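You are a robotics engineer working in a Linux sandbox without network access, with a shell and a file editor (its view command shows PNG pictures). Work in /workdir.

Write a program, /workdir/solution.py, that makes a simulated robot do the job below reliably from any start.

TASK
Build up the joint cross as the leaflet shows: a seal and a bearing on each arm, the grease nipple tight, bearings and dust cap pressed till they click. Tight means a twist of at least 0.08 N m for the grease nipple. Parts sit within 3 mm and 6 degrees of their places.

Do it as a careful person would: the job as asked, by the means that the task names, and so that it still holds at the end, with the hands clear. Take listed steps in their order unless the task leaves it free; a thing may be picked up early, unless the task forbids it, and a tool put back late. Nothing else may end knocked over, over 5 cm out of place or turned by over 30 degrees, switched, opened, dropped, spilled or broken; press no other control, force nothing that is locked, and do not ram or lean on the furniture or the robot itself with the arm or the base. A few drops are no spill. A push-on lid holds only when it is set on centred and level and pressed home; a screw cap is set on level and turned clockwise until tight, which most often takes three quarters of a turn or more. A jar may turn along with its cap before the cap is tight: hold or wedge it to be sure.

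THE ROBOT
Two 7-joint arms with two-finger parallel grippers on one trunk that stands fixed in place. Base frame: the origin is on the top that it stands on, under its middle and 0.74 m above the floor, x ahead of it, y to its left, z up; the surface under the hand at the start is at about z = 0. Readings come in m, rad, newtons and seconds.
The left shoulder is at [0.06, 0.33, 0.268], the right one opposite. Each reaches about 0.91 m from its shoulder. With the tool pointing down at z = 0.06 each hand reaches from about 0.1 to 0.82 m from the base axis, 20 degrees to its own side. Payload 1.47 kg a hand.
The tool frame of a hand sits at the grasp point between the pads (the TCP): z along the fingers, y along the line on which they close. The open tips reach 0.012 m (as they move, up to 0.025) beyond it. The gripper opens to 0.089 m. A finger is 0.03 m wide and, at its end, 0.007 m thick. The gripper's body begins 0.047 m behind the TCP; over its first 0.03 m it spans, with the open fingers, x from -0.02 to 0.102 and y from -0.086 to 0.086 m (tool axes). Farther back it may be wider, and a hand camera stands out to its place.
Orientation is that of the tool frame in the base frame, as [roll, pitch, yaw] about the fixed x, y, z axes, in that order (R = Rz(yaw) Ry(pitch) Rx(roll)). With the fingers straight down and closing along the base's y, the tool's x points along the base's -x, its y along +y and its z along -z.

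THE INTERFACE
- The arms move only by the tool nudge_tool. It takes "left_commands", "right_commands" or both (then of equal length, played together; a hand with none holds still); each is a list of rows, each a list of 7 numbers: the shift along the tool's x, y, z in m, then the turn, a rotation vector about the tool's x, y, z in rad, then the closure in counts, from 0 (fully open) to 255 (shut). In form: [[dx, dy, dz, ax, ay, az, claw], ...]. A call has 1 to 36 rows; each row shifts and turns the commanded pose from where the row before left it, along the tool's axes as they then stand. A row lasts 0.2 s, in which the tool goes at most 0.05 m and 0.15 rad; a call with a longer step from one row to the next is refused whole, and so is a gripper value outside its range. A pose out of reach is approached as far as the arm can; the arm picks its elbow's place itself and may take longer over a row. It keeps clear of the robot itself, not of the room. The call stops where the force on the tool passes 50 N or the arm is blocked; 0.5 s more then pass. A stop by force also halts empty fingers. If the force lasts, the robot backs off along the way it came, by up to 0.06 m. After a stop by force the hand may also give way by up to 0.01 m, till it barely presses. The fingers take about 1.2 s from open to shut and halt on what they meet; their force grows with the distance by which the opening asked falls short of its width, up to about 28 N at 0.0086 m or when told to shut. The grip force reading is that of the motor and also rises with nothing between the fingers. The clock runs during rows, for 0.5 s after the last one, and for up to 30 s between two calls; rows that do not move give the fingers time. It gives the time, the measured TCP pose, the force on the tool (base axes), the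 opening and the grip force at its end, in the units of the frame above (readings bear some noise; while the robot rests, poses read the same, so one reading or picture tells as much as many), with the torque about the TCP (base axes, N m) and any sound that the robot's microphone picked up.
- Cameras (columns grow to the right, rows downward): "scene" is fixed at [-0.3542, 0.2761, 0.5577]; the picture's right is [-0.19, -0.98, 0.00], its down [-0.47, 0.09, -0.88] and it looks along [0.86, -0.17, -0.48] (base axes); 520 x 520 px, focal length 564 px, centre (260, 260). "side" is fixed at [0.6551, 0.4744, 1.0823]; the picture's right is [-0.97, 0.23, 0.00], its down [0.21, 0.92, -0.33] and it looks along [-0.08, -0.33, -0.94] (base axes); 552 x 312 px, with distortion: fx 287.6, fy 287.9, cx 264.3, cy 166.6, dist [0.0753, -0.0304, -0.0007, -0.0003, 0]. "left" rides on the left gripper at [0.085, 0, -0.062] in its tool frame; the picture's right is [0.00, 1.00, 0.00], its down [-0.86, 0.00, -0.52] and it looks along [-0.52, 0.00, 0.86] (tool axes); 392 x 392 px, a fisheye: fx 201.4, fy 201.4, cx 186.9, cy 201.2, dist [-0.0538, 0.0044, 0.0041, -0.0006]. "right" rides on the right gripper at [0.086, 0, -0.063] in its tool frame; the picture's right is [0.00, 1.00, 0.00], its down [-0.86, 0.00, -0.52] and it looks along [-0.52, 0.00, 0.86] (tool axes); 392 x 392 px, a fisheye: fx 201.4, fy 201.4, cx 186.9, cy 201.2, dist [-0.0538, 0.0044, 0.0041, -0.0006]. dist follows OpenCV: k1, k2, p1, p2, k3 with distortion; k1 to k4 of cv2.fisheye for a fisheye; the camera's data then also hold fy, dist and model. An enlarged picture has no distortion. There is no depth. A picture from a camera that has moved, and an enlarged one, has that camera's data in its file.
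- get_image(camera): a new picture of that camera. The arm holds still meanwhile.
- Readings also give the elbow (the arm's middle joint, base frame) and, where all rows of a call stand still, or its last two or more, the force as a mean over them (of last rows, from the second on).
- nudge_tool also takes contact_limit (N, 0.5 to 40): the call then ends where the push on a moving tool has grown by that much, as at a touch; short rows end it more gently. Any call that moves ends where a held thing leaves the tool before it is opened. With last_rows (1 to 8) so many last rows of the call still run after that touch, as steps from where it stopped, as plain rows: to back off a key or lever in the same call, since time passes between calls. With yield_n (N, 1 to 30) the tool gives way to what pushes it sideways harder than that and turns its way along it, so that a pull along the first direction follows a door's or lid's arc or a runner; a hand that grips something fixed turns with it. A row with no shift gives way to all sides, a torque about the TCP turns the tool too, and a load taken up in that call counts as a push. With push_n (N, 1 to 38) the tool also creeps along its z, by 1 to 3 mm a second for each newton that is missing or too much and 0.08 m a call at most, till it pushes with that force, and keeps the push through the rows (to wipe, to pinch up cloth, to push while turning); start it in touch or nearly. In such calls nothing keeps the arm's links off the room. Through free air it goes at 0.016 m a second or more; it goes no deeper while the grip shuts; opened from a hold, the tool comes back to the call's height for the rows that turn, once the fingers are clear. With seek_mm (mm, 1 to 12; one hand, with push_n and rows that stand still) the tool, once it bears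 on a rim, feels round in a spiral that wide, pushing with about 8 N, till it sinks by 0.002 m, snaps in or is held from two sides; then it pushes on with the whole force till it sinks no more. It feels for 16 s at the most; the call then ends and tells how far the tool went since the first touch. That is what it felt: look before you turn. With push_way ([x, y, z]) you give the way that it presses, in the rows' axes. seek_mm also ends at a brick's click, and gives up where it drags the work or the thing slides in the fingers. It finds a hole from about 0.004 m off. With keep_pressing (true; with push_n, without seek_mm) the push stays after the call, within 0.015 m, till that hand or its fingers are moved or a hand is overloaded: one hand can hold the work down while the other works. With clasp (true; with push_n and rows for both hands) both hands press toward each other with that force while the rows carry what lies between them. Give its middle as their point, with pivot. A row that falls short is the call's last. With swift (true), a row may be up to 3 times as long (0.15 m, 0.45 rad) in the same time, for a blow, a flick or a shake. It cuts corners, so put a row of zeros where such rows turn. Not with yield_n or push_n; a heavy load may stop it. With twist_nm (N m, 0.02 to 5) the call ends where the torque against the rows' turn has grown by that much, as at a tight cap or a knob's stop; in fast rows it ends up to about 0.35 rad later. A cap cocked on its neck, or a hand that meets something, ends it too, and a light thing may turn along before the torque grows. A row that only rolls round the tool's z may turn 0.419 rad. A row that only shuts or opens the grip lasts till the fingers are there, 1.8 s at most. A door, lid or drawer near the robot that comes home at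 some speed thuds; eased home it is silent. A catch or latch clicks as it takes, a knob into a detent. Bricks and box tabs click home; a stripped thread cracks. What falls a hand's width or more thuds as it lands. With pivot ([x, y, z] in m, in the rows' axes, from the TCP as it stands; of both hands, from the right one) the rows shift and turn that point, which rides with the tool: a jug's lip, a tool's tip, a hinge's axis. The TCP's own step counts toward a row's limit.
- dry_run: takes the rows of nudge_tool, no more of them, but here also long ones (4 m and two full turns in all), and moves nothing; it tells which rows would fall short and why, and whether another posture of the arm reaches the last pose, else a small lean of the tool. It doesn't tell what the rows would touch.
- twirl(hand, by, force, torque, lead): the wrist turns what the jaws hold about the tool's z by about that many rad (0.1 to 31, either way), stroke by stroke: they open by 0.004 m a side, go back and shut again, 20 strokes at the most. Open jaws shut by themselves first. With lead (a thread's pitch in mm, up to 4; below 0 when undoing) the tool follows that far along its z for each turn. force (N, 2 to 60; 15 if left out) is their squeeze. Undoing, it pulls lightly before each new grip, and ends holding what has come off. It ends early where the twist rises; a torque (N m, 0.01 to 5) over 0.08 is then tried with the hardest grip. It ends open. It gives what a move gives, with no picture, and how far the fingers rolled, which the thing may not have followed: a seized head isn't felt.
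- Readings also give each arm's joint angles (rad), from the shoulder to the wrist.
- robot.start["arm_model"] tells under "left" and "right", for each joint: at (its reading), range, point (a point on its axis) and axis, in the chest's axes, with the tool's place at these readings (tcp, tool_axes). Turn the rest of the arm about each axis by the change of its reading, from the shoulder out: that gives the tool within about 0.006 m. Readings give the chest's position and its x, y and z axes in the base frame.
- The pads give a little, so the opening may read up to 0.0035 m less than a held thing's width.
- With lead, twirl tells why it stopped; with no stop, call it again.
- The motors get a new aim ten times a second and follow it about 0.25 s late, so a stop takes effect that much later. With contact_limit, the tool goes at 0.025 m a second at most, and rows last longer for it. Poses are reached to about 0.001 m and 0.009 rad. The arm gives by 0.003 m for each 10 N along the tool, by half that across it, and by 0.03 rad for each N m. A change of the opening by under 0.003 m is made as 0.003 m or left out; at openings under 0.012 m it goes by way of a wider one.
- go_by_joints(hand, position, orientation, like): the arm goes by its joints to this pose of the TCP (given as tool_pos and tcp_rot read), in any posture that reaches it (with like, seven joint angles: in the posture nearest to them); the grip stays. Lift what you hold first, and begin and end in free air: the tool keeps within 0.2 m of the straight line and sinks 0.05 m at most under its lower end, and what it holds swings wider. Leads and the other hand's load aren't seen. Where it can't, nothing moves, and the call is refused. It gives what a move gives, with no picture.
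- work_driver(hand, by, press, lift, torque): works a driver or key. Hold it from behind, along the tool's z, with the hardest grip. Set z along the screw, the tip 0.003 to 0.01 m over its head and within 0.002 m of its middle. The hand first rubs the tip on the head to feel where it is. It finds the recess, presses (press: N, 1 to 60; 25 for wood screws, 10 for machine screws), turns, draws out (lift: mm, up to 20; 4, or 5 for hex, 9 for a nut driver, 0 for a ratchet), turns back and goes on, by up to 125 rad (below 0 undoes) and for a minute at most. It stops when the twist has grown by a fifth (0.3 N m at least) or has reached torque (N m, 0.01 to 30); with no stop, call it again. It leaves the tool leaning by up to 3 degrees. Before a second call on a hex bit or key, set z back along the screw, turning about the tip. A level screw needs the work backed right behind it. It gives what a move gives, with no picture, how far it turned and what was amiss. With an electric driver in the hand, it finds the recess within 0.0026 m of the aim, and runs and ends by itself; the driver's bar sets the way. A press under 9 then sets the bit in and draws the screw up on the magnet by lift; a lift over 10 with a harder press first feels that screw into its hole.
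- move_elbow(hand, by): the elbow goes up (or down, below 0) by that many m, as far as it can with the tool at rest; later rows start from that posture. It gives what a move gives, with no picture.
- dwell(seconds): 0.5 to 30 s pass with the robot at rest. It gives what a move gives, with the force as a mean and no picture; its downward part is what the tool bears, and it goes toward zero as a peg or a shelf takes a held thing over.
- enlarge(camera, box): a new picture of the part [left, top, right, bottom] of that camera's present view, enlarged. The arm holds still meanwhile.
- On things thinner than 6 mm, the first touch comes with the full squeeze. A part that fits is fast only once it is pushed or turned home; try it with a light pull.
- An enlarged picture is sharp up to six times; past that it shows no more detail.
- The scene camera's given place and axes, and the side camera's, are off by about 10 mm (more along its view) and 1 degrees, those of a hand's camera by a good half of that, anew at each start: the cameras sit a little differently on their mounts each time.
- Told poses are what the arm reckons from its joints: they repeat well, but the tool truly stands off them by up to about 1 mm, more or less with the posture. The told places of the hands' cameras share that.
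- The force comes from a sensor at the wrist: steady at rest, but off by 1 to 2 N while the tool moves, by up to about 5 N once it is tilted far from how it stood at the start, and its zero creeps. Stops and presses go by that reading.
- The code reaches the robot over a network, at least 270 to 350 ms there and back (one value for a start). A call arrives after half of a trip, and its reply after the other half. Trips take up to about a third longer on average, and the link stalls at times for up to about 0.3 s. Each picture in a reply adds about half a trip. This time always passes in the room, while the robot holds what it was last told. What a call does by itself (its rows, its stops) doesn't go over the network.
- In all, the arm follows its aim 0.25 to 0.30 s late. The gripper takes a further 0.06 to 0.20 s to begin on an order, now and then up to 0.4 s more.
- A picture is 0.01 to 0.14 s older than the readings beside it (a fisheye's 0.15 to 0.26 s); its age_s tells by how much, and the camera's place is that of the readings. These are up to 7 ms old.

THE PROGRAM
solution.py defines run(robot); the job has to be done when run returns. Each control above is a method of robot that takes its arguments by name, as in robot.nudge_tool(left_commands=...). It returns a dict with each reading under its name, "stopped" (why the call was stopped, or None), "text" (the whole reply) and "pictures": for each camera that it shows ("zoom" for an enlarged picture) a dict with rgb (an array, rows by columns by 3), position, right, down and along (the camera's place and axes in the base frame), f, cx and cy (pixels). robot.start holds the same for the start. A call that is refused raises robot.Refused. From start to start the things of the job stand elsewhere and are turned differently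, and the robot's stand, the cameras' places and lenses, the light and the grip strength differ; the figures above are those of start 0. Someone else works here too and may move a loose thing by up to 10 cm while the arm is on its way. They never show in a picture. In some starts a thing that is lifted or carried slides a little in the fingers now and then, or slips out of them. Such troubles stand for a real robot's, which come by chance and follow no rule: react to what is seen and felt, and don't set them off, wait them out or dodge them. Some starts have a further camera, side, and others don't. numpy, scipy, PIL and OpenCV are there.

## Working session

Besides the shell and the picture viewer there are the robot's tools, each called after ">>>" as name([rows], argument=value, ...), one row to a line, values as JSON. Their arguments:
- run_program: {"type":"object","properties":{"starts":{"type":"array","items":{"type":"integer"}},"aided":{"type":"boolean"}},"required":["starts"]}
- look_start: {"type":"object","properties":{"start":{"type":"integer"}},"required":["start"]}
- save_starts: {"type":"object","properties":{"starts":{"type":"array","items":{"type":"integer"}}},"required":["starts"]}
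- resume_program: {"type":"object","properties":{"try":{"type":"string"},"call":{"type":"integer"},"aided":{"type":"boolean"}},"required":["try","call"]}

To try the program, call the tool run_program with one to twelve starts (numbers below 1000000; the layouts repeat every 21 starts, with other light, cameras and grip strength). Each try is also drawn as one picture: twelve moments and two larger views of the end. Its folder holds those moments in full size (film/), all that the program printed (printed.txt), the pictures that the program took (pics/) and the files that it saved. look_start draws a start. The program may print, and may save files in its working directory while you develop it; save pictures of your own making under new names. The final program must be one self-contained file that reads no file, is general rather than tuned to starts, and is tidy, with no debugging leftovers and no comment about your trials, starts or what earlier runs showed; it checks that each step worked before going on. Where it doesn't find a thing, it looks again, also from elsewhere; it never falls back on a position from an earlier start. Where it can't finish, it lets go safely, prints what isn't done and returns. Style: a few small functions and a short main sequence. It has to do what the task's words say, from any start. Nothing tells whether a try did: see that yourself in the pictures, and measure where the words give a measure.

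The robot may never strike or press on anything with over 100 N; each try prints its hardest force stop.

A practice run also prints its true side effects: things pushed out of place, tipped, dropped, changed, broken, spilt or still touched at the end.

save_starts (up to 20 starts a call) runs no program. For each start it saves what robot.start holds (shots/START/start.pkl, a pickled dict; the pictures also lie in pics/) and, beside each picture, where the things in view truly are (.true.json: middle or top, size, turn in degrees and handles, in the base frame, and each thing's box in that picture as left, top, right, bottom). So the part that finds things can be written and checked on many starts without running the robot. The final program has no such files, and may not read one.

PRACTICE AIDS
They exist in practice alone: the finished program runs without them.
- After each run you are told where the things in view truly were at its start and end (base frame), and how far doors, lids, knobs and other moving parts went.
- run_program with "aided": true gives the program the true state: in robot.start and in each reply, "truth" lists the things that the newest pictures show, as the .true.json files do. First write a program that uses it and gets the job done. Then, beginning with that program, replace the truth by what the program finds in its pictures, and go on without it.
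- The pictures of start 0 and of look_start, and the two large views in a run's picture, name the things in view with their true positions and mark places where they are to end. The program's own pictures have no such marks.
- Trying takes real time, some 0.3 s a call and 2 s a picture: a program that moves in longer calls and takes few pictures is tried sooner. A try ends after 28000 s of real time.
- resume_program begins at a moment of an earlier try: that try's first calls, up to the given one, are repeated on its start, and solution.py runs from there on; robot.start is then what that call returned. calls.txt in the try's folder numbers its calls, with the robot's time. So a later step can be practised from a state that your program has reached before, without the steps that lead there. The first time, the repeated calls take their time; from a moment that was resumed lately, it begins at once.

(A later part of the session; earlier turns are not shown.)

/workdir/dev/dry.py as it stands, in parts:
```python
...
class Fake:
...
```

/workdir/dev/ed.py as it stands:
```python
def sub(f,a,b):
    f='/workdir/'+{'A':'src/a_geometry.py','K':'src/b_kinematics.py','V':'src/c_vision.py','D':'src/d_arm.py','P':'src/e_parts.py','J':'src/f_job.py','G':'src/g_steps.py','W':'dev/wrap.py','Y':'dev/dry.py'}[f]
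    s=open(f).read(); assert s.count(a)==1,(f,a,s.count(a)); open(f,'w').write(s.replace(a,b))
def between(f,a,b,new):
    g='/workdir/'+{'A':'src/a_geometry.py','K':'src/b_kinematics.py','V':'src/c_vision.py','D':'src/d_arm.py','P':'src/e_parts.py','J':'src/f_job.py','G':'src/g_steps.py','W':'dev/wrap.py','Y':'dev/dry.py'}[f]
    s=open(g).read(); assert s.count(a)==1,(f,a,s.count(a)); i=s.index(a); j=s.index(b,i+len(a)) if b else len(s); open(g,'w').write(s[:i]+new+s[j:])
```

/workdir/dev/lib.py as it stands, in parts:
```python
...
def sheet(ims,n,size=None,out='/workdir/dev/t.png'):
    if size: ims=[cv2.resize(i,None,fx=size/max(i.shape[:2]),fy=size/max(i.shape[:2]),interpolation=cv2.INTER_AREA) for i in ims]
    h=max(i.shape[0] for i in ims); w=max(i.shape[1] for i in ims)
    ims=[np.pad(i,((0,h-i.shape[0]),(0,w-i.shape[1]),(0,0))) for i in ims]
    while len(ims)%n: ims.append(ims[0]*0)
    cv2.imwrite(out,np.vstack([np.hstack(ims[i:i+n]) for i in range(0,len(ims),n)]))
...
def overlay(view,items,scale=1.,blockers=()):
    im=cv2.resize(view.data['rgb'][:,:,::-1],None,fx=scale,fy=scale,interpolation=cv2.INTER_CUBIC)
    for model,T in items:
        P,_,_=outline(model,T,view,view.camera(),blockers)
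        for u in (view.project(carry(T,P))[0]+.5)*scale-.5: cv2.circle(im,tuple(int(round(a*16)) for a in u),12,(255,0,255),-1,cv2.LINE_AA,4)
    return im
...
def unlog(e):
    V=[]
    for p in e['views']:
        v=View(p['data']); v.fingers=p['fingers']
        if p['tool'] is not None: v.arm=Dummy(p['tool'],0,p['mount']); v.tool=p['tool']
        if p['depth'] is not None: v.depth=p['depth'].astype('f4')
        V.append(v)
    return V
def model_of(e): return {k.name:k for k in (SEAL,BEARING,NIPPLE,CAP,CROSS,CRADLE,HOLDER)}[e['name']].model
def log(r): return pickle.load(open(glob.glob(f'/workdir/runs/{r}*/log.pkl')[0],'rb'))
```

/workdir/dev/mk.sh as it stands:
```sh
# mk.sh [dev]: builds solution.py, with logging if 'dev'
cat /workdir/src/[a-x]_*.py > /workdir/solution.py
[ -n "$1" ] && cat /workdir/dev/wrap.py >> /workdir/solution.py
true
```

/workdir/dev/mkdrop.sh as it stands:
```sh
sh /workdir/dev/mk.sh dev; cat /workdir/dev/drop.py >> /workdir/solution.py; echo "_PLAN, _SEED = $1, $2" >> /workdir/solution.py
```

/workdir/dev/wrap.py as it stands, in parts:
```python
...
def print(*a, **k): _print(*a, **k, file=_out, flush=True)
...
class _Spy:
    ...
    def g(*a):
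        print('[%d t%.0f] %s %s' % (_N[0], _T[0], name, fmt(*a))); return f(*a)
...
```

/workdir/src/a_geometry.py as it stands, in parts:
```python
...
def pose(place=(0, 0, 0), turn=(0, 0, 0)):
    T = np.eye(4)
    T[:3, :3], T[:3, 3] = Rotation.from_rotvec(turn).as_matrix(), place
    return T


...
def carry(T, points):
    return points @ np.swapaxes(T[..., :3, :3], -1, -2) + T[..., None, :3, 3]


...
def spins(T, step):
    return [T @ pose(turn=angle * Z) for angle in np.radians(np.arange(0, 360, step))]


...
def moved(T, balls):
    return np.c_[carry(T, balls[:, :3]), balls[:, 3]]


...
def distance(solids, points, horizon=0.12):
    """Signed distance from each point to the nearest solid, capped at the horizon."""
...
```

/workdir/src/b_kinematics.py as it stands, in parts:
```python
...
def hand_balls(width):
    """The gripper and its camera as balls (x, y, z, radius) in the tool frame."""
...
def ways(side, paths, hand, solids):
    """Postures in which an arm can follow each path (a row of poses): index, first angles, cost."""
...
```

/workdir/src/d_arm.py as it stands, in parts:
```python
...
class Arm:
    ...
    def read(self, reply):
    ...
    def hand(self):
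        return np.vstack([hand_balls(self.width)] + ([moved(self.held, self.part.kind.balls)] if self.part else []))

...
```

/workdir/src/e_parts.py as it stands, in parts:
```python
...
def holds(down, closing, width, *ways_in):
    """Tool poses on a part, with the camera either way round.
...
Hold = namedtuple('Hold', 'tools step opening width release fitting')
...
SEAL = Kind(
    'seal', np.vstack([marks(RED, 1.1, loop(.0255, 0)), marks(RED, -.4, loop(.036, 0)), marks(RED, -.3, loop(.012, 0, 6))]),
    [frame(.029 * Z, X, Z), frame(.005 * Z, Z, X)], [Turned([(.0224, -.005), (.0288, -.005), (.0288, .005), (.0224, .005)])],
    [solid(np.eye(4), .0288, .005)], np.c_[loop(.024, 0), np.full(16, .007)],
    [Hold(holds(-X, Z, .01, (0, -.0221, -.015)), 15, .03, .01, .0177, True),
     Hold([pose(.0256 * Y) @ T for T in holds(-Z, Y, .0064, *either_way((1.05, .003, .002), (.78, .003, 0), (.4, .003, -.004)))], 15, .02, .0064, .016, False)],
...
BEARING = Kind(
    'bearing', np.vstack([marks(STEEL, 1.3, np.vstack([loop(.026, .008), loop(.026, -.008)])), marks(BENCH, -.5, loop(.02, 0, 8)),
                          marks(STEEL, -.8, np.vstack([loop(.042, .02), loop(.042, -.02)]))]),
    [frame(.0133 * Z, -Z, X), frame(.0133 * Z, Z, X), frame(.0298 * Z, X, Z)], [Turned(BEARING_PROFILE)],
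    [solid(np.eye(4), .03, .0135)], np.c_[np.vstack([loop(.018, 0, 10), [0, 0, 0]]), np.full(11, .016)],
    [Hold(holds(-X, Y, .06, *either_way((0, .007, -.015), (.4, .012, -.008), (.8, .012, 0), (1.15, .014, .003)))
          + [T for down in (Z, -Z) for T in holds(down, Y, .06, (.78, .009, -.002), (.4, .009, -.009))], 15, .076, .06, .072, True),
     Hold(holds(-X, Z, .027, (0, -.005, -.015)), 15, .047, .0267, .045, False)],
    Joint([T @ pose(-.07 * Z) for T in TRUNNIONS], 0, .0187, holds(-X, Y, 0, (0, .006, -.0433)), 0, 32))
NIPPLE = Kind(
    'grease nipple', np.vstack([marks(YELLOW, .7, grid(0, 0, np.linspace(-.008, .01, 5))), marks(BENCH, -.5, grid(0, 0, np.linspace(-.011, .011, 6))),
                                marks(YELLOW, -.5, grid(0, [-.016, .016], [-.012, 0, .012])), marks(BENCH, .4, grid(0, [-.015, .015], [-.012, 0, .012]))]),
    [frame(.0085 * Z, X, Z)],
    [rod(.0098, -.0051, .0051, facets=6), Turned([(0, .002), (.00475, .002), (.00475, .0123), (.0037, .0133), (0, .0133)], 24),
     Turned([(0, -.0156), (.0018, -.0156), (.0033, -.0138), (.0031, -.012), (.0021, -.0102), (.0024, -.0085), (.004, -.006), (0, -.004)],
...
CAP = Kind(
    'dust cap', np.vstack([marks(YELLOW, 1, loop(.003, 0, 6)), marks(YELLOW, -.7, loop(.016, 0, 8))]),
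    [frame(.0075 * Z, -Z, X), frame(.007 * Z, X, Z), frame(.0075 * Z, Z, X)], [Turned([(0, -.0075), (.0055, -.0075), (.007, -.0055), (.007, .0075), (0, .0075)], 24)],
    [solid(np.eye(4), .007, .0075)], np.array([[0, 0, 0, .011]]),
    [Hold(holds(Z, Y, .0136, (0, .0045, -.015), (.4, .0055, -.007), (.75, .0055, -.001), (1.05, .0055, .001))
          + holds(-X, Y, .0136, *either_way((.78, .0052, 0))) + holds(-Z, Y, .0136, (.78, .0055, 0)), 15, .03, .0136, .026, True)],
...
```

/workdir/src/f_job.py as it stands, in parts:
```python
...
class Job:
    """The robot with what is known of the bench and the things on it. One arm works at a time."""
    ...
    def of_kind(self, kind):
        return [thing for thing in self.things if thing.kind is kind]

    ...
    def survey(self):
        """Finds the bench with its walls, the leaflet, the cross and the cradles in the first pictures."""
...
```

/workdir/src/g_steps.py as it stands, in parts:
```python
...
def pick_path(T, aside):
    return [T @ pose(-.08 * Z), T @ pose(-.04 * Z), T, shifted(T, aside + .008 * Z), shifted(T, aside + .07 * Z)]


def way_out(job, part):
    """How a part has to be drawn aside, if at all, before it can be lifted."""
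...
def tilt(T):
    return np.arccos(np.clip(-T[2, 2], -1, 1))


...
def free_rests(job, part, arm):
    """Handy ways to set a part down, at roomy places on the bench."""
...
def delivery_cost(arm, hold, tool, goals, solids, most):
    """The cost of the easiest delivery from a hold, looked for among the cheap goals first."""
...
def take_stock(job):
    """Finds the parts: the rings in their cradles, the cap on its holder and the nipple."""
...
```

```bash
cd /workdir && export OMP_NUM_THREADS=1; python3 - <<'E'
exec(open('dev/ed.py').read())
sub('P',"Hold(holds(-X, Z, .027, (0, -.005, -.015)), 15,","Hold(holds(-X, Z, .027, (0, -.005, -.015), (0, -.015, -.015)), 10,")
E
python3 dev/dry.py 9 17 | cut -c1-230;  sh dev/mkdrop.sh "[(SEAL, 5)]" 0
```

```text
9 t18 calls 421 low 0.043 Lg2/5>5 Ls0/0>0 Ls0/0>0 Ls0/15>0 Ls0/45>0 Lb0/0>0 Lb0/0>0 Lb0/30>14 Lb1/59>0 Lb0/0>0 Lg0/5>84 twirl36 Ld0/22>22
17 t16 calls 406 low 0.043 Ls0/0>0 Ls0/0>0 Ls0/15>0 Ls0/30>0 Lb0/0>0 Lb0/0>0 Lb0/15>0 Lb1/40>0 Lb0/0>14 Lg0/5>84 twirl36 Ld0/22>22
```

>>> run_program(starts=[44,46,48,54], aided=true)

```text
start 44: the program ran to its end; ended at 808 s after 379 calls; force stops 0; side effects: none; picture: runs/021_start44/film.png
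truly, at the start (base frame, m): red seal middle [0.524, 0.118, 0.037], turned -159.0 degrees; red seal middle [0.431, 0.082, 0.037], turned -159.0 degrees; red seal middle [0.831, 0.034, 0.037], turned 162.0 degrees; red seal middle [0.736, 0.065, 0.037], turned 162.0 degrees; needle bearing middle [0.551, 0.048, 0.038], turned -159.0 degrees; needle bearing middle [0.458, 0.012, 0.038], turned -159.0 degrees; needle bearing middle [0.808, -0.037, 0.038], turned 162.0 degrees; needle bearing middle [0.713, -0.006, 0.038], turned 162.0 degrees; grease nipple middle [0.159, 0.067, 0.009], turned -41.0 degrees; yellow dust cap middle [0.058, 0.129, 0.034], turned -91.0 degrees; leaflet middle [0.651, -0.318, 0.133], turned -161.0 degrees; bearing cradle middle [0.492, 0.063, 0.008], turned -159.0 degrees
truly, at the end (base frame, m): red seal middle [0.524, 0.118, 0.037], turned -159.0 degrees; red seal middle [0.385, -0.471, 0.02], turned 91.0 degrees; red seal middle [0.831, 0.034, 0.037], turned 162.0 degrees; red seal middle [0.736, 0.065, 0.037], turned 162.0 degrees; needle bearing middle [0.551, 0.048, 0.038], turned -159.0 degrees; needle bearing middle [0.458, 0.012, 0.038], turned -159.0 degrees; needle bearing middle [0.808, -0.037, 0.038], turned 162.0 degrees; needle bearing middle [0.713, -0.006, 0.038], turned 162.0 degrees; grease nipple middle [0.159, 0.067, 0.009], turned -41.0 degrees; yellow dust cap middle [0.058, 0.129, 0.034], turned -91.0 degrees; leaflet middle [0.651, -0.318, 0.133], turned -161.0 degrees; bearing cradle middle [0.771, 0.012, 0.008], turned 162.0 degrees

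start 46: the program ran to its end; ended at 670 s after 357 calls; force stops 0; side effects: none; picture: runs/021_start46/film.png
truly, at the start (base frame, m): red seal middle [0.367, -0.155, 0.037], turned 3.0 degrees; red seal middle [0.467, -0.15, 0.037], turned 3.0 degrees; red seal middle [0.105, -0.168, 0.037], turned 5.0 degrees; red seal middle [0.205, -0.159, 0.037], turned 5.0 degrees; needle bearing middle [0.363, -0.081, 0.038], turned 3.0 degrees; needle bearing middle [0.463, -0.075, 0.038], turned 3.0 degrees; needle bearing middle [0.099, -0.093, 0.038], turned 5.0 degrees; needle bearing middle [0.199, -0.085, 0.038], turned 5.0 degrees; grease nipple middle [0.781, -0.025, 0.009], turned -119.0 degrees; yellow dust cap middle [0.799, -0.192, 0.034], turned 127.0 degrees; bearing cradle middle [0.415, -0.113, 0.008], turned 3.0 degrees; bearing cradle middle [0.152, -0.124, 0.008], turned 5.0 degrees; leaflet middle [0.585, 0.206, 0.133], turned 12.0 degrees
truly, at the end (base frame, m): red seal middle [0.367, -0.155, 0.037], turned 3.0 degrees; red seal middle [0.677, 0.046, 0.013], turned 38.0 degrees; red seal middle [0.105, -0.168, 0.037], turned 5.0 degrees; red seal middle [0.205, -0.159, 0.037], turned 5.0 degrees; needle bearing middle [0.363, -0.081, 0.038], turned 3.0 degrees; needle bearing middle [0.463, -0.075, 0.038], turned 3.0 degrees; needle bearing middle [0.099, -0.093, 0.038], turned 5.0 degrees; needle bearing middle [0.199, -0.085, 0.038], turned 5.0 degrees; grease nipple middle [0.781, -0.025, 0.009], turned -119.0 degrees; yellow dust cap middle [0.799, -0.192, 0.034], turned 127.0 degrees; leaflet middle [0.585, 0.206, 0.133], turned 12.0 degrees; nipple holder middle [0.78, -0.207, 0.017], turned 37.0 degrees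; bearing cradle middle [0.415, -0.113, 0.008], turned 3.0 degrees

start 48: the program ran to its end; ended at 428 s after 223 calls; force stops 0; side effects: none; picture: runs/021_start48/film.png
truly, at the start (base frame, m): red seal middle [0.169, -0.115, 0.037], turned -45.0 degrees; red seal middle [0.24, -0.185, 0.037], turned -45.0 degrees; red seal middle [0.07, 0.155, 0.037], turned -61.0 degrees; red seal middle [0.118, 0.068, 0.037], turned -61.0 degrees; needle bearing middle [0.221, -0.061, 0.038], turned -45.0 degrees; needle bearing middle [0.292, -0.131, 0.038], turned -45.0 degrees; needle bearing middle [0.135, 0.192, 0.038], turned -61.0 degrees; needle bearing middle [0.184, 0.104, 0.038], turned -61.0 degrees; grease nipple middle [0.572, -0.343, 0.009], turned -141.0 degrees; yellow dust cap middle [0.558, -0.484, 0.034], turned 32.0 degrees; leaflet middle [0.502, -0.023, 0.133], turned -49.0 degrees; bearing cradle middle [0.232, -0.121, 0.008], turned -45.0 degrees; bearing cradle middle [0.129, 0.131, 0.008], turned -61.0 degrees
truly, at the end (base frame, m): red seal middle [0.169, -0.114, 0.037], turned -45.0 degrees; red seal middle [0.459, -0.186, 0.013], turned 65.0 degrees; red seal middle [0.07, 0.155, 0.037], turned -61.0 degrees; red seal middle [0.118, 0.068, 0.037], turned -61.0 degrees; needle bearing middle [0.221, -0.061, 0.038], turned -45.0 degrees; needle bearing middle [0.292, -0.131, 0.038], turned -45.0 degrees; needle bearing middle [0.135, 0.192, 0.038], turned -61.0 degrees; needle bearing middle [0.184, 0.104, 0.038], turned -61.0 degrees; grease nipple middle [0.572, -0.343, 0.009], turned -141.0 degrees; yellow dust cap middle [0.558, -0.484, 0.034], turned 32.0 degrees; leaflet middle [0.503, -0.023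, 0.133], turned -49.0 degrees; bearing cradle middle [0.232, -0.121, 0.008], turned -45.0 degrees; nipple holder middle [0.545, -0.463, 0.017], turned -58.0 degrees

start 54: the program ran to its end; ended at 558 s after 279 calls; force stops 0; side effects: none; picture: runs/021_start54/film.png
truly, at the start (base frame, m): red seal middle [0.114, -0.067, 0.037], turned -76.0 degrees; red seal middle [0.139, -0.163, 0.037], turned -76.0 degrees; red seal middle [0.117, 0.216, 0.037], turned -100.0 degrees; red seal middle [0.1, 0.118, 0.037], turned -100.0 degrees; needle bearing middle [0.187, -0.048, 0.038], turned -76.0 degrees; needle bearing middle [0.212, -0.145, 0.038], turned -76.0 degrees; needle bearing middle [0.191, 0.204, 0.038], turned -100.0 degrees; needle bearing middle [0.174, 0.105, 0.038], turned -100.0 degrees; grease nipple middle [0.262, -0.527, 0.009], turned 70.0 degrees; yellow dust cap middle [0.329, -0.582, 0.034], turned -1.0 degrees; nipple holder middle [0.329, -0.558, 0.017], turned -91.0 degrees; bearing cradle middle [0.166, -0.105, 0.008], turned -76.0 degrees; leaflet middle [0.606, -0.184, 0.133], turned -90.0 degrees
truly, at the end (base frame, m): red seal middle [0.114, -0.067, 0.037], turned -76.0 degrees; red seal middle [0.491, -0.541, 0.029], turned -90.0 degrees; red seal middle [0.117, 0.216, 0.037], turned -100.0 degrees; red seal middle [0.1, 0.118, 0.037], turned -100.0 degrees; needle bearing middle [0.187, -0.048, 0.038], turned -76.0 degrees; needle bearing middle [0.212, -0.145, 0.038], turned -76.0 degrees; needle bearing middle [0.191, 0.204, 0.038], turned -100.0 degrees; needle bearing middle [0.174, 0.105, 0.038], turned -100.0 degrees; grease nipple middle [0.262, -0.527, 0.009], turned 70.0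 degrees; yellow dust cap middle [0.329, -0.582, 0.034], turned -1.0 degrees; nipple holder middle [0.329, -0.558, 0.017], turned -91.0 degrees; leaflet middle [0.606, -0.184, 0.133], turned -90.0 degrees
```

```bash
cd /workdir
cat > dev/dl.sh <<'E'
# dl.sh try: short log of drop tests
grep  "^   #.*\(inspect\|sight\) \|^\[.*take\|^[a-zA-Z]\|^  File" /workdir/runs/$1*/log.txt | sed -e 's/  */ /g; s/0\./\./g; s/moved.*truth-fit/e/; s/found //; s/^\[[0-9]* t[0-9]*\] //; s/grease //; s/dust //; s/ seal//; s/ bearing//;s/ aside .00//; s/\(\.[0-9][0-9][0-9]\)[0-9]/\1/g; s/at \[ */[/' | awk '/DROP/{f=1} f' | grep -v "sight.*e \[ *-\?1\?\.[0-9]* *-\?1\?\.[0-9]* *-\?1\?\.[0-9]* *\]" | tr '\n' '|' | sed 's/|DROP/\nDROP/g' | cut -c1-${2:-600}
echo
E
for s in 44 46 48 54; do echo == $s; sh dev/dl.sh 021_start$s; done
```

```text
== 44
DROP .35 [.4 .05 .13]| #8 inspect .63 [.371 .067 .014] e [.6 .1 .4]|take right hold 1 tilt 27|take right hold 0 tilt 0|RESULT 1 True 50
DROP .06 [ .43 -.14 .1 ]| #12 inspect .85 [.426 -.142 .029] e [ .2 -.3 -.3]|take right hold 0 tilt 0|RESULT 2 True 31
DROP .85 [ .35 -.04 .13]| #16 inspect .48 [.375 -.075 .005] e [-1.1 -2.5 -.4]| #18 sight .36 [.375 -.082 .005] e [-1.1 4.2 -.4]| #19 inspect .75 [.373 -.078 .004] e [.5 .3 .3]|take right hold 1 tilt 22|take right hold 0 tilt 0|RESULT 3 True 74
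DROP .89 [ .35 -.03 .13]|the is nowhere to be seen|the is nowhere to be seen|the is nowhere to be seen|the is nowhere to be seen|RESULT 4 False 171|END calls 379 t 808.0 cpu 151|

== 46
DROP .28 [ .63 -.16 .15]| #4 inspect .62 [.594 -.170 .004] e [-1.2 .4 .2]|take right hold 1 tilt 22|take right hold 0 tilt 0|RESULT 1 True 49
DROP .83 [.58 .02 .16]| #8 inspect .67 [.524 .055 .004 ] e [-1. .2 1. ]|take right hold 1 tilt 22|take right hold 0 tilt 0|RESULT 2 True 58
DROP .77 [ .68 -.16 .13]| #17 inspect .82 [.691 -.152 .029] e [-.2 1.3 -.9]|take right hold 0 tilt 15|RESULT 3 True 23
DROP .13 [ .69 -.15 .11]| #25 inspect .49 [.730 -.180 .007] e [-2.3 -.8 -2.1]| #28 sight .34 [.729 -.186 .007] e [-1.6 5.6 -2.1]| #33 inspect .66 [.727 -.180 .004] e [ .1 -.3 .5]|take right hold 1 tilt 22| #38 sight .29 [.541 -.319 .029 ] e [-15.4 -7.2 -24. ]| #39 inspect .71 [.526 -.327 .004] e [-.6 .3 .3]|take right hold 1 tilt 22|take right hold 0 tilt 0|RESULT 4 True 107
DROP .57 [.6 .02 .19]| #43 inspect .67 [.678 .045 .012 ] e [-1. .4 1. ]| #44 inspect .63 [.678 .045 .011] e [-1.1 .5 1.3]|no hand can get at the| #45 inspect .64 [.678 .045 .011] e [-1. .6 1.4]|no hand can get at the| #46 inspect .64 [.678 .045 .011] e [-1.3 .5 1.4]|no hand can get at the| #47 inspect .65 [.678 .045 .012 ] e [-1.2 .3 1. ]|no hand can get at the|RESULT 5 False 56|END calls 357 t 669.6 cpu 109|

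== 48
DROP .61 [ .46 -.24 .16]| #4 inspect .79 [.152 .273 .028] e [ .4 -1. .7]|take right hold 0 tilt 15|RESULT 1 True 55
DROP .50 [.27 .08 .18]| #7 inspect .66 [.248 .051 .005] e [-.7 -.2 -.5]|take right hold 1 tilt 22|take right hold 0 tilt 0|RESULT 2 True 50
DROP .64 [ .48 -.2 .15]| #11 inspect .66 [.459 -.186 .012] e [-.7 .6 .5]| #12 inspect .60 [.459 -.186 .012] e [-.6 .7 .2]|no hand can get at the| #13 inspect .56 [.459 -.186 .012] e [-.7 .8 .4]|no hand can get at the| #14 inspect .61 [.459 -.186 .012] e [-.9 .5 .1]|no hand can get at the| #15 inspect .62 [.459 -.186 .012] e [-.6 .8 .4]|no hand can get at the|RESULT 3 False 62|END calls 223 t 427.9 cpu 80|

== 54
DROP 1.01 [ .32 -.4 .08]| #8 inspect .71 [.354 -.424 .005] e [ . .5 -.1]|take right hold 1 tilt 22|take right hold 0 tilt 0|RESULT 1 True 52
DROP .39 [ .45 -.4 .14]| #15 inspect .75 [.483 -.417 .005 ] e [ .4 .2 -. ]|take right hold 1 tilt 22|take right hold 0 tilt 0|RESULT 2 True 56
DROP .27 [ .47 -.44 .13]| #20 inspect .59 [.500 -.476 .005] e [ .1 .1 -.7]|take right hold 1 tilt 22|take right hold 0 tilt 0|RESULT 3 True 52
DROP .79 [ .37 -.3 .14]| #24 inspect .81 [.368 -.299 .028] e [-.5 .7 .2]|take right hold 0 tilt 0|RESULT 4 True 21
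DROP .00 [ .37 -.3 .1 ]| #26 inspect .83 [.369 -.301 .028] e [.4 .2 .1]|take right hold 0 tilt 0|RESULT 5 True 21|END calls 279 t 557.4 cpu 65|
```

```bash
cd /workdir && export OMP_NUM_THREADS=1; cat > dev/dbg3.py <<'E'
# dbg3.py layout run idx : why is there no plan for the part at this logged pose
__name__='x'
exec(open('/workdir/dev/dry.py').read())
S=int(sys.argv[1]); e=log(sys.argv[2])[int(sys.argv[3])]; F=Fake(S); job=Job(F); job.survey(); take_stock(job)
kind={k.name:k for k in (SEAL,BEARING,NIPPLE,CAP)}[e['name']]
part=min(job.of_kind(kind),key=lambda p:0 if p.pose is None else norm((p.pose-job.cross.pose)[:2,3])); part.pose,part.stand=e['R'],None
aside=way_out(job,part); print('z',part.pose[:3,2],'aside',aside)
for arm in job.arms:
    solids=job.solids(arm,part,parked=True)
    for hi,hold in enumerate(kind.holds):
        for ti,tool in enumerate(hold.tools):
            Ts=[part.pose@T@tool for T in spins(np.eye(4),hold.step) if tilt(part.pose@T@tool)<1.25]
            if not Ts: continue
            P=np.array([pick_path(T,aside) for T in Ts]); hand=hand_balls(hold.opening); m=carry(P,hand[:,:3]); g=(np.minimum(distance(solids,m,.05),m[...,2])-hand[:,3]).min(2)
            c=ways(arm.side,P,hand,solids)[2]
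            if len(c) or ti%2==0 and arm is job.arm: print(arm.side,hi,ti,'n',len(Ts),'free',(g.min(1)>0).sum(),'best g',g[g.min(1).argmax()].round(4),'ways',len(c),c.min().round(2) if len(c) else '', 'rest %.2f'%delivery_cost(arm,hold,tool,free_rests(job,part,arm),solids,99) if len(c) else '')
E
python3 dev/dbg3.py 4 021_start46 43 | head -20; python3 - <<'E'
exec(open('/workdir/dev/lib.py').read())
ims=[]
for r,i in (('021_start46',43),('021_start44',16),('021_start54',20)):
    e=log(r)[i]
    for v in unlog(e): ims.append(overlay(v,[(model_of(e),e['R'])],400/max(v.size),e['blockers']))
sheet(ims[0::2]+ims[1::2],3)
E
```

```text
z [0.0284 0.272  0.9619] aside [0.0275 0.0476 0.    ]
right 1 0 n 18 free 2 best g [0.004  0.004  0.0003 0.004  0.004 ] ways 0  
right 1 2 n 18 free 0 best g [ 0.004  -0.0057 -0.0175 -0.0095  0.004 ] ways 0  
right 1 4 n 24 free 0 best g [ 0.004   0.004   0.0003 -0.0027  0.004 ] ways 0  
right 1 6 n 24 free 0 best g [ 0.004   0.004  -0.0091  0.004   0.004 ] ways 0  
right 1 8 n 24 free 0 best g [ 0.004   0.004  -0.0009 -0.0031  0.004 ] ways 0  
right 1 10 n 24 free 1 best g [0.004  0.004  0.0016 0.004  0.004 ] ways 0  
```

View /workdir/dev/t.png

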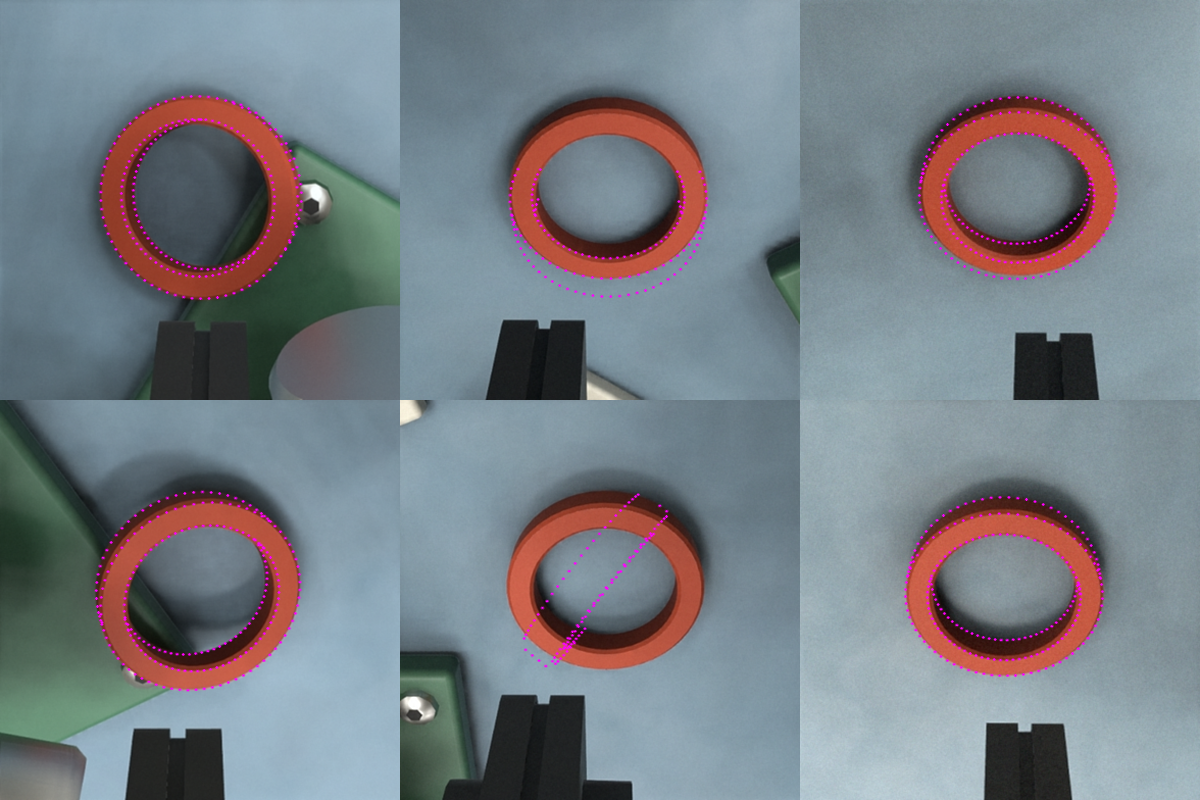

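```bash
cd /workdir && wc -l src/* && ls runs | tail -20
```

```text
  107 src/a_geometry.py
  165 src/b_kinematics.py
  246 src/c_vision.py
  110 src/d_arm.py
  128 src/e_parts.py
  283 src/f_job.py
  389 src/g_steps.py
 1428 total
018_start26
018_start28
018_start29
018_start30
018_start31
018_start32
018_start35
018_start36
019_start21
019_start23
019_start26
019_start32
020_start44
020_start46
020_start48
020_start54
021_start44
021_start46
021_start48
021_start54
```

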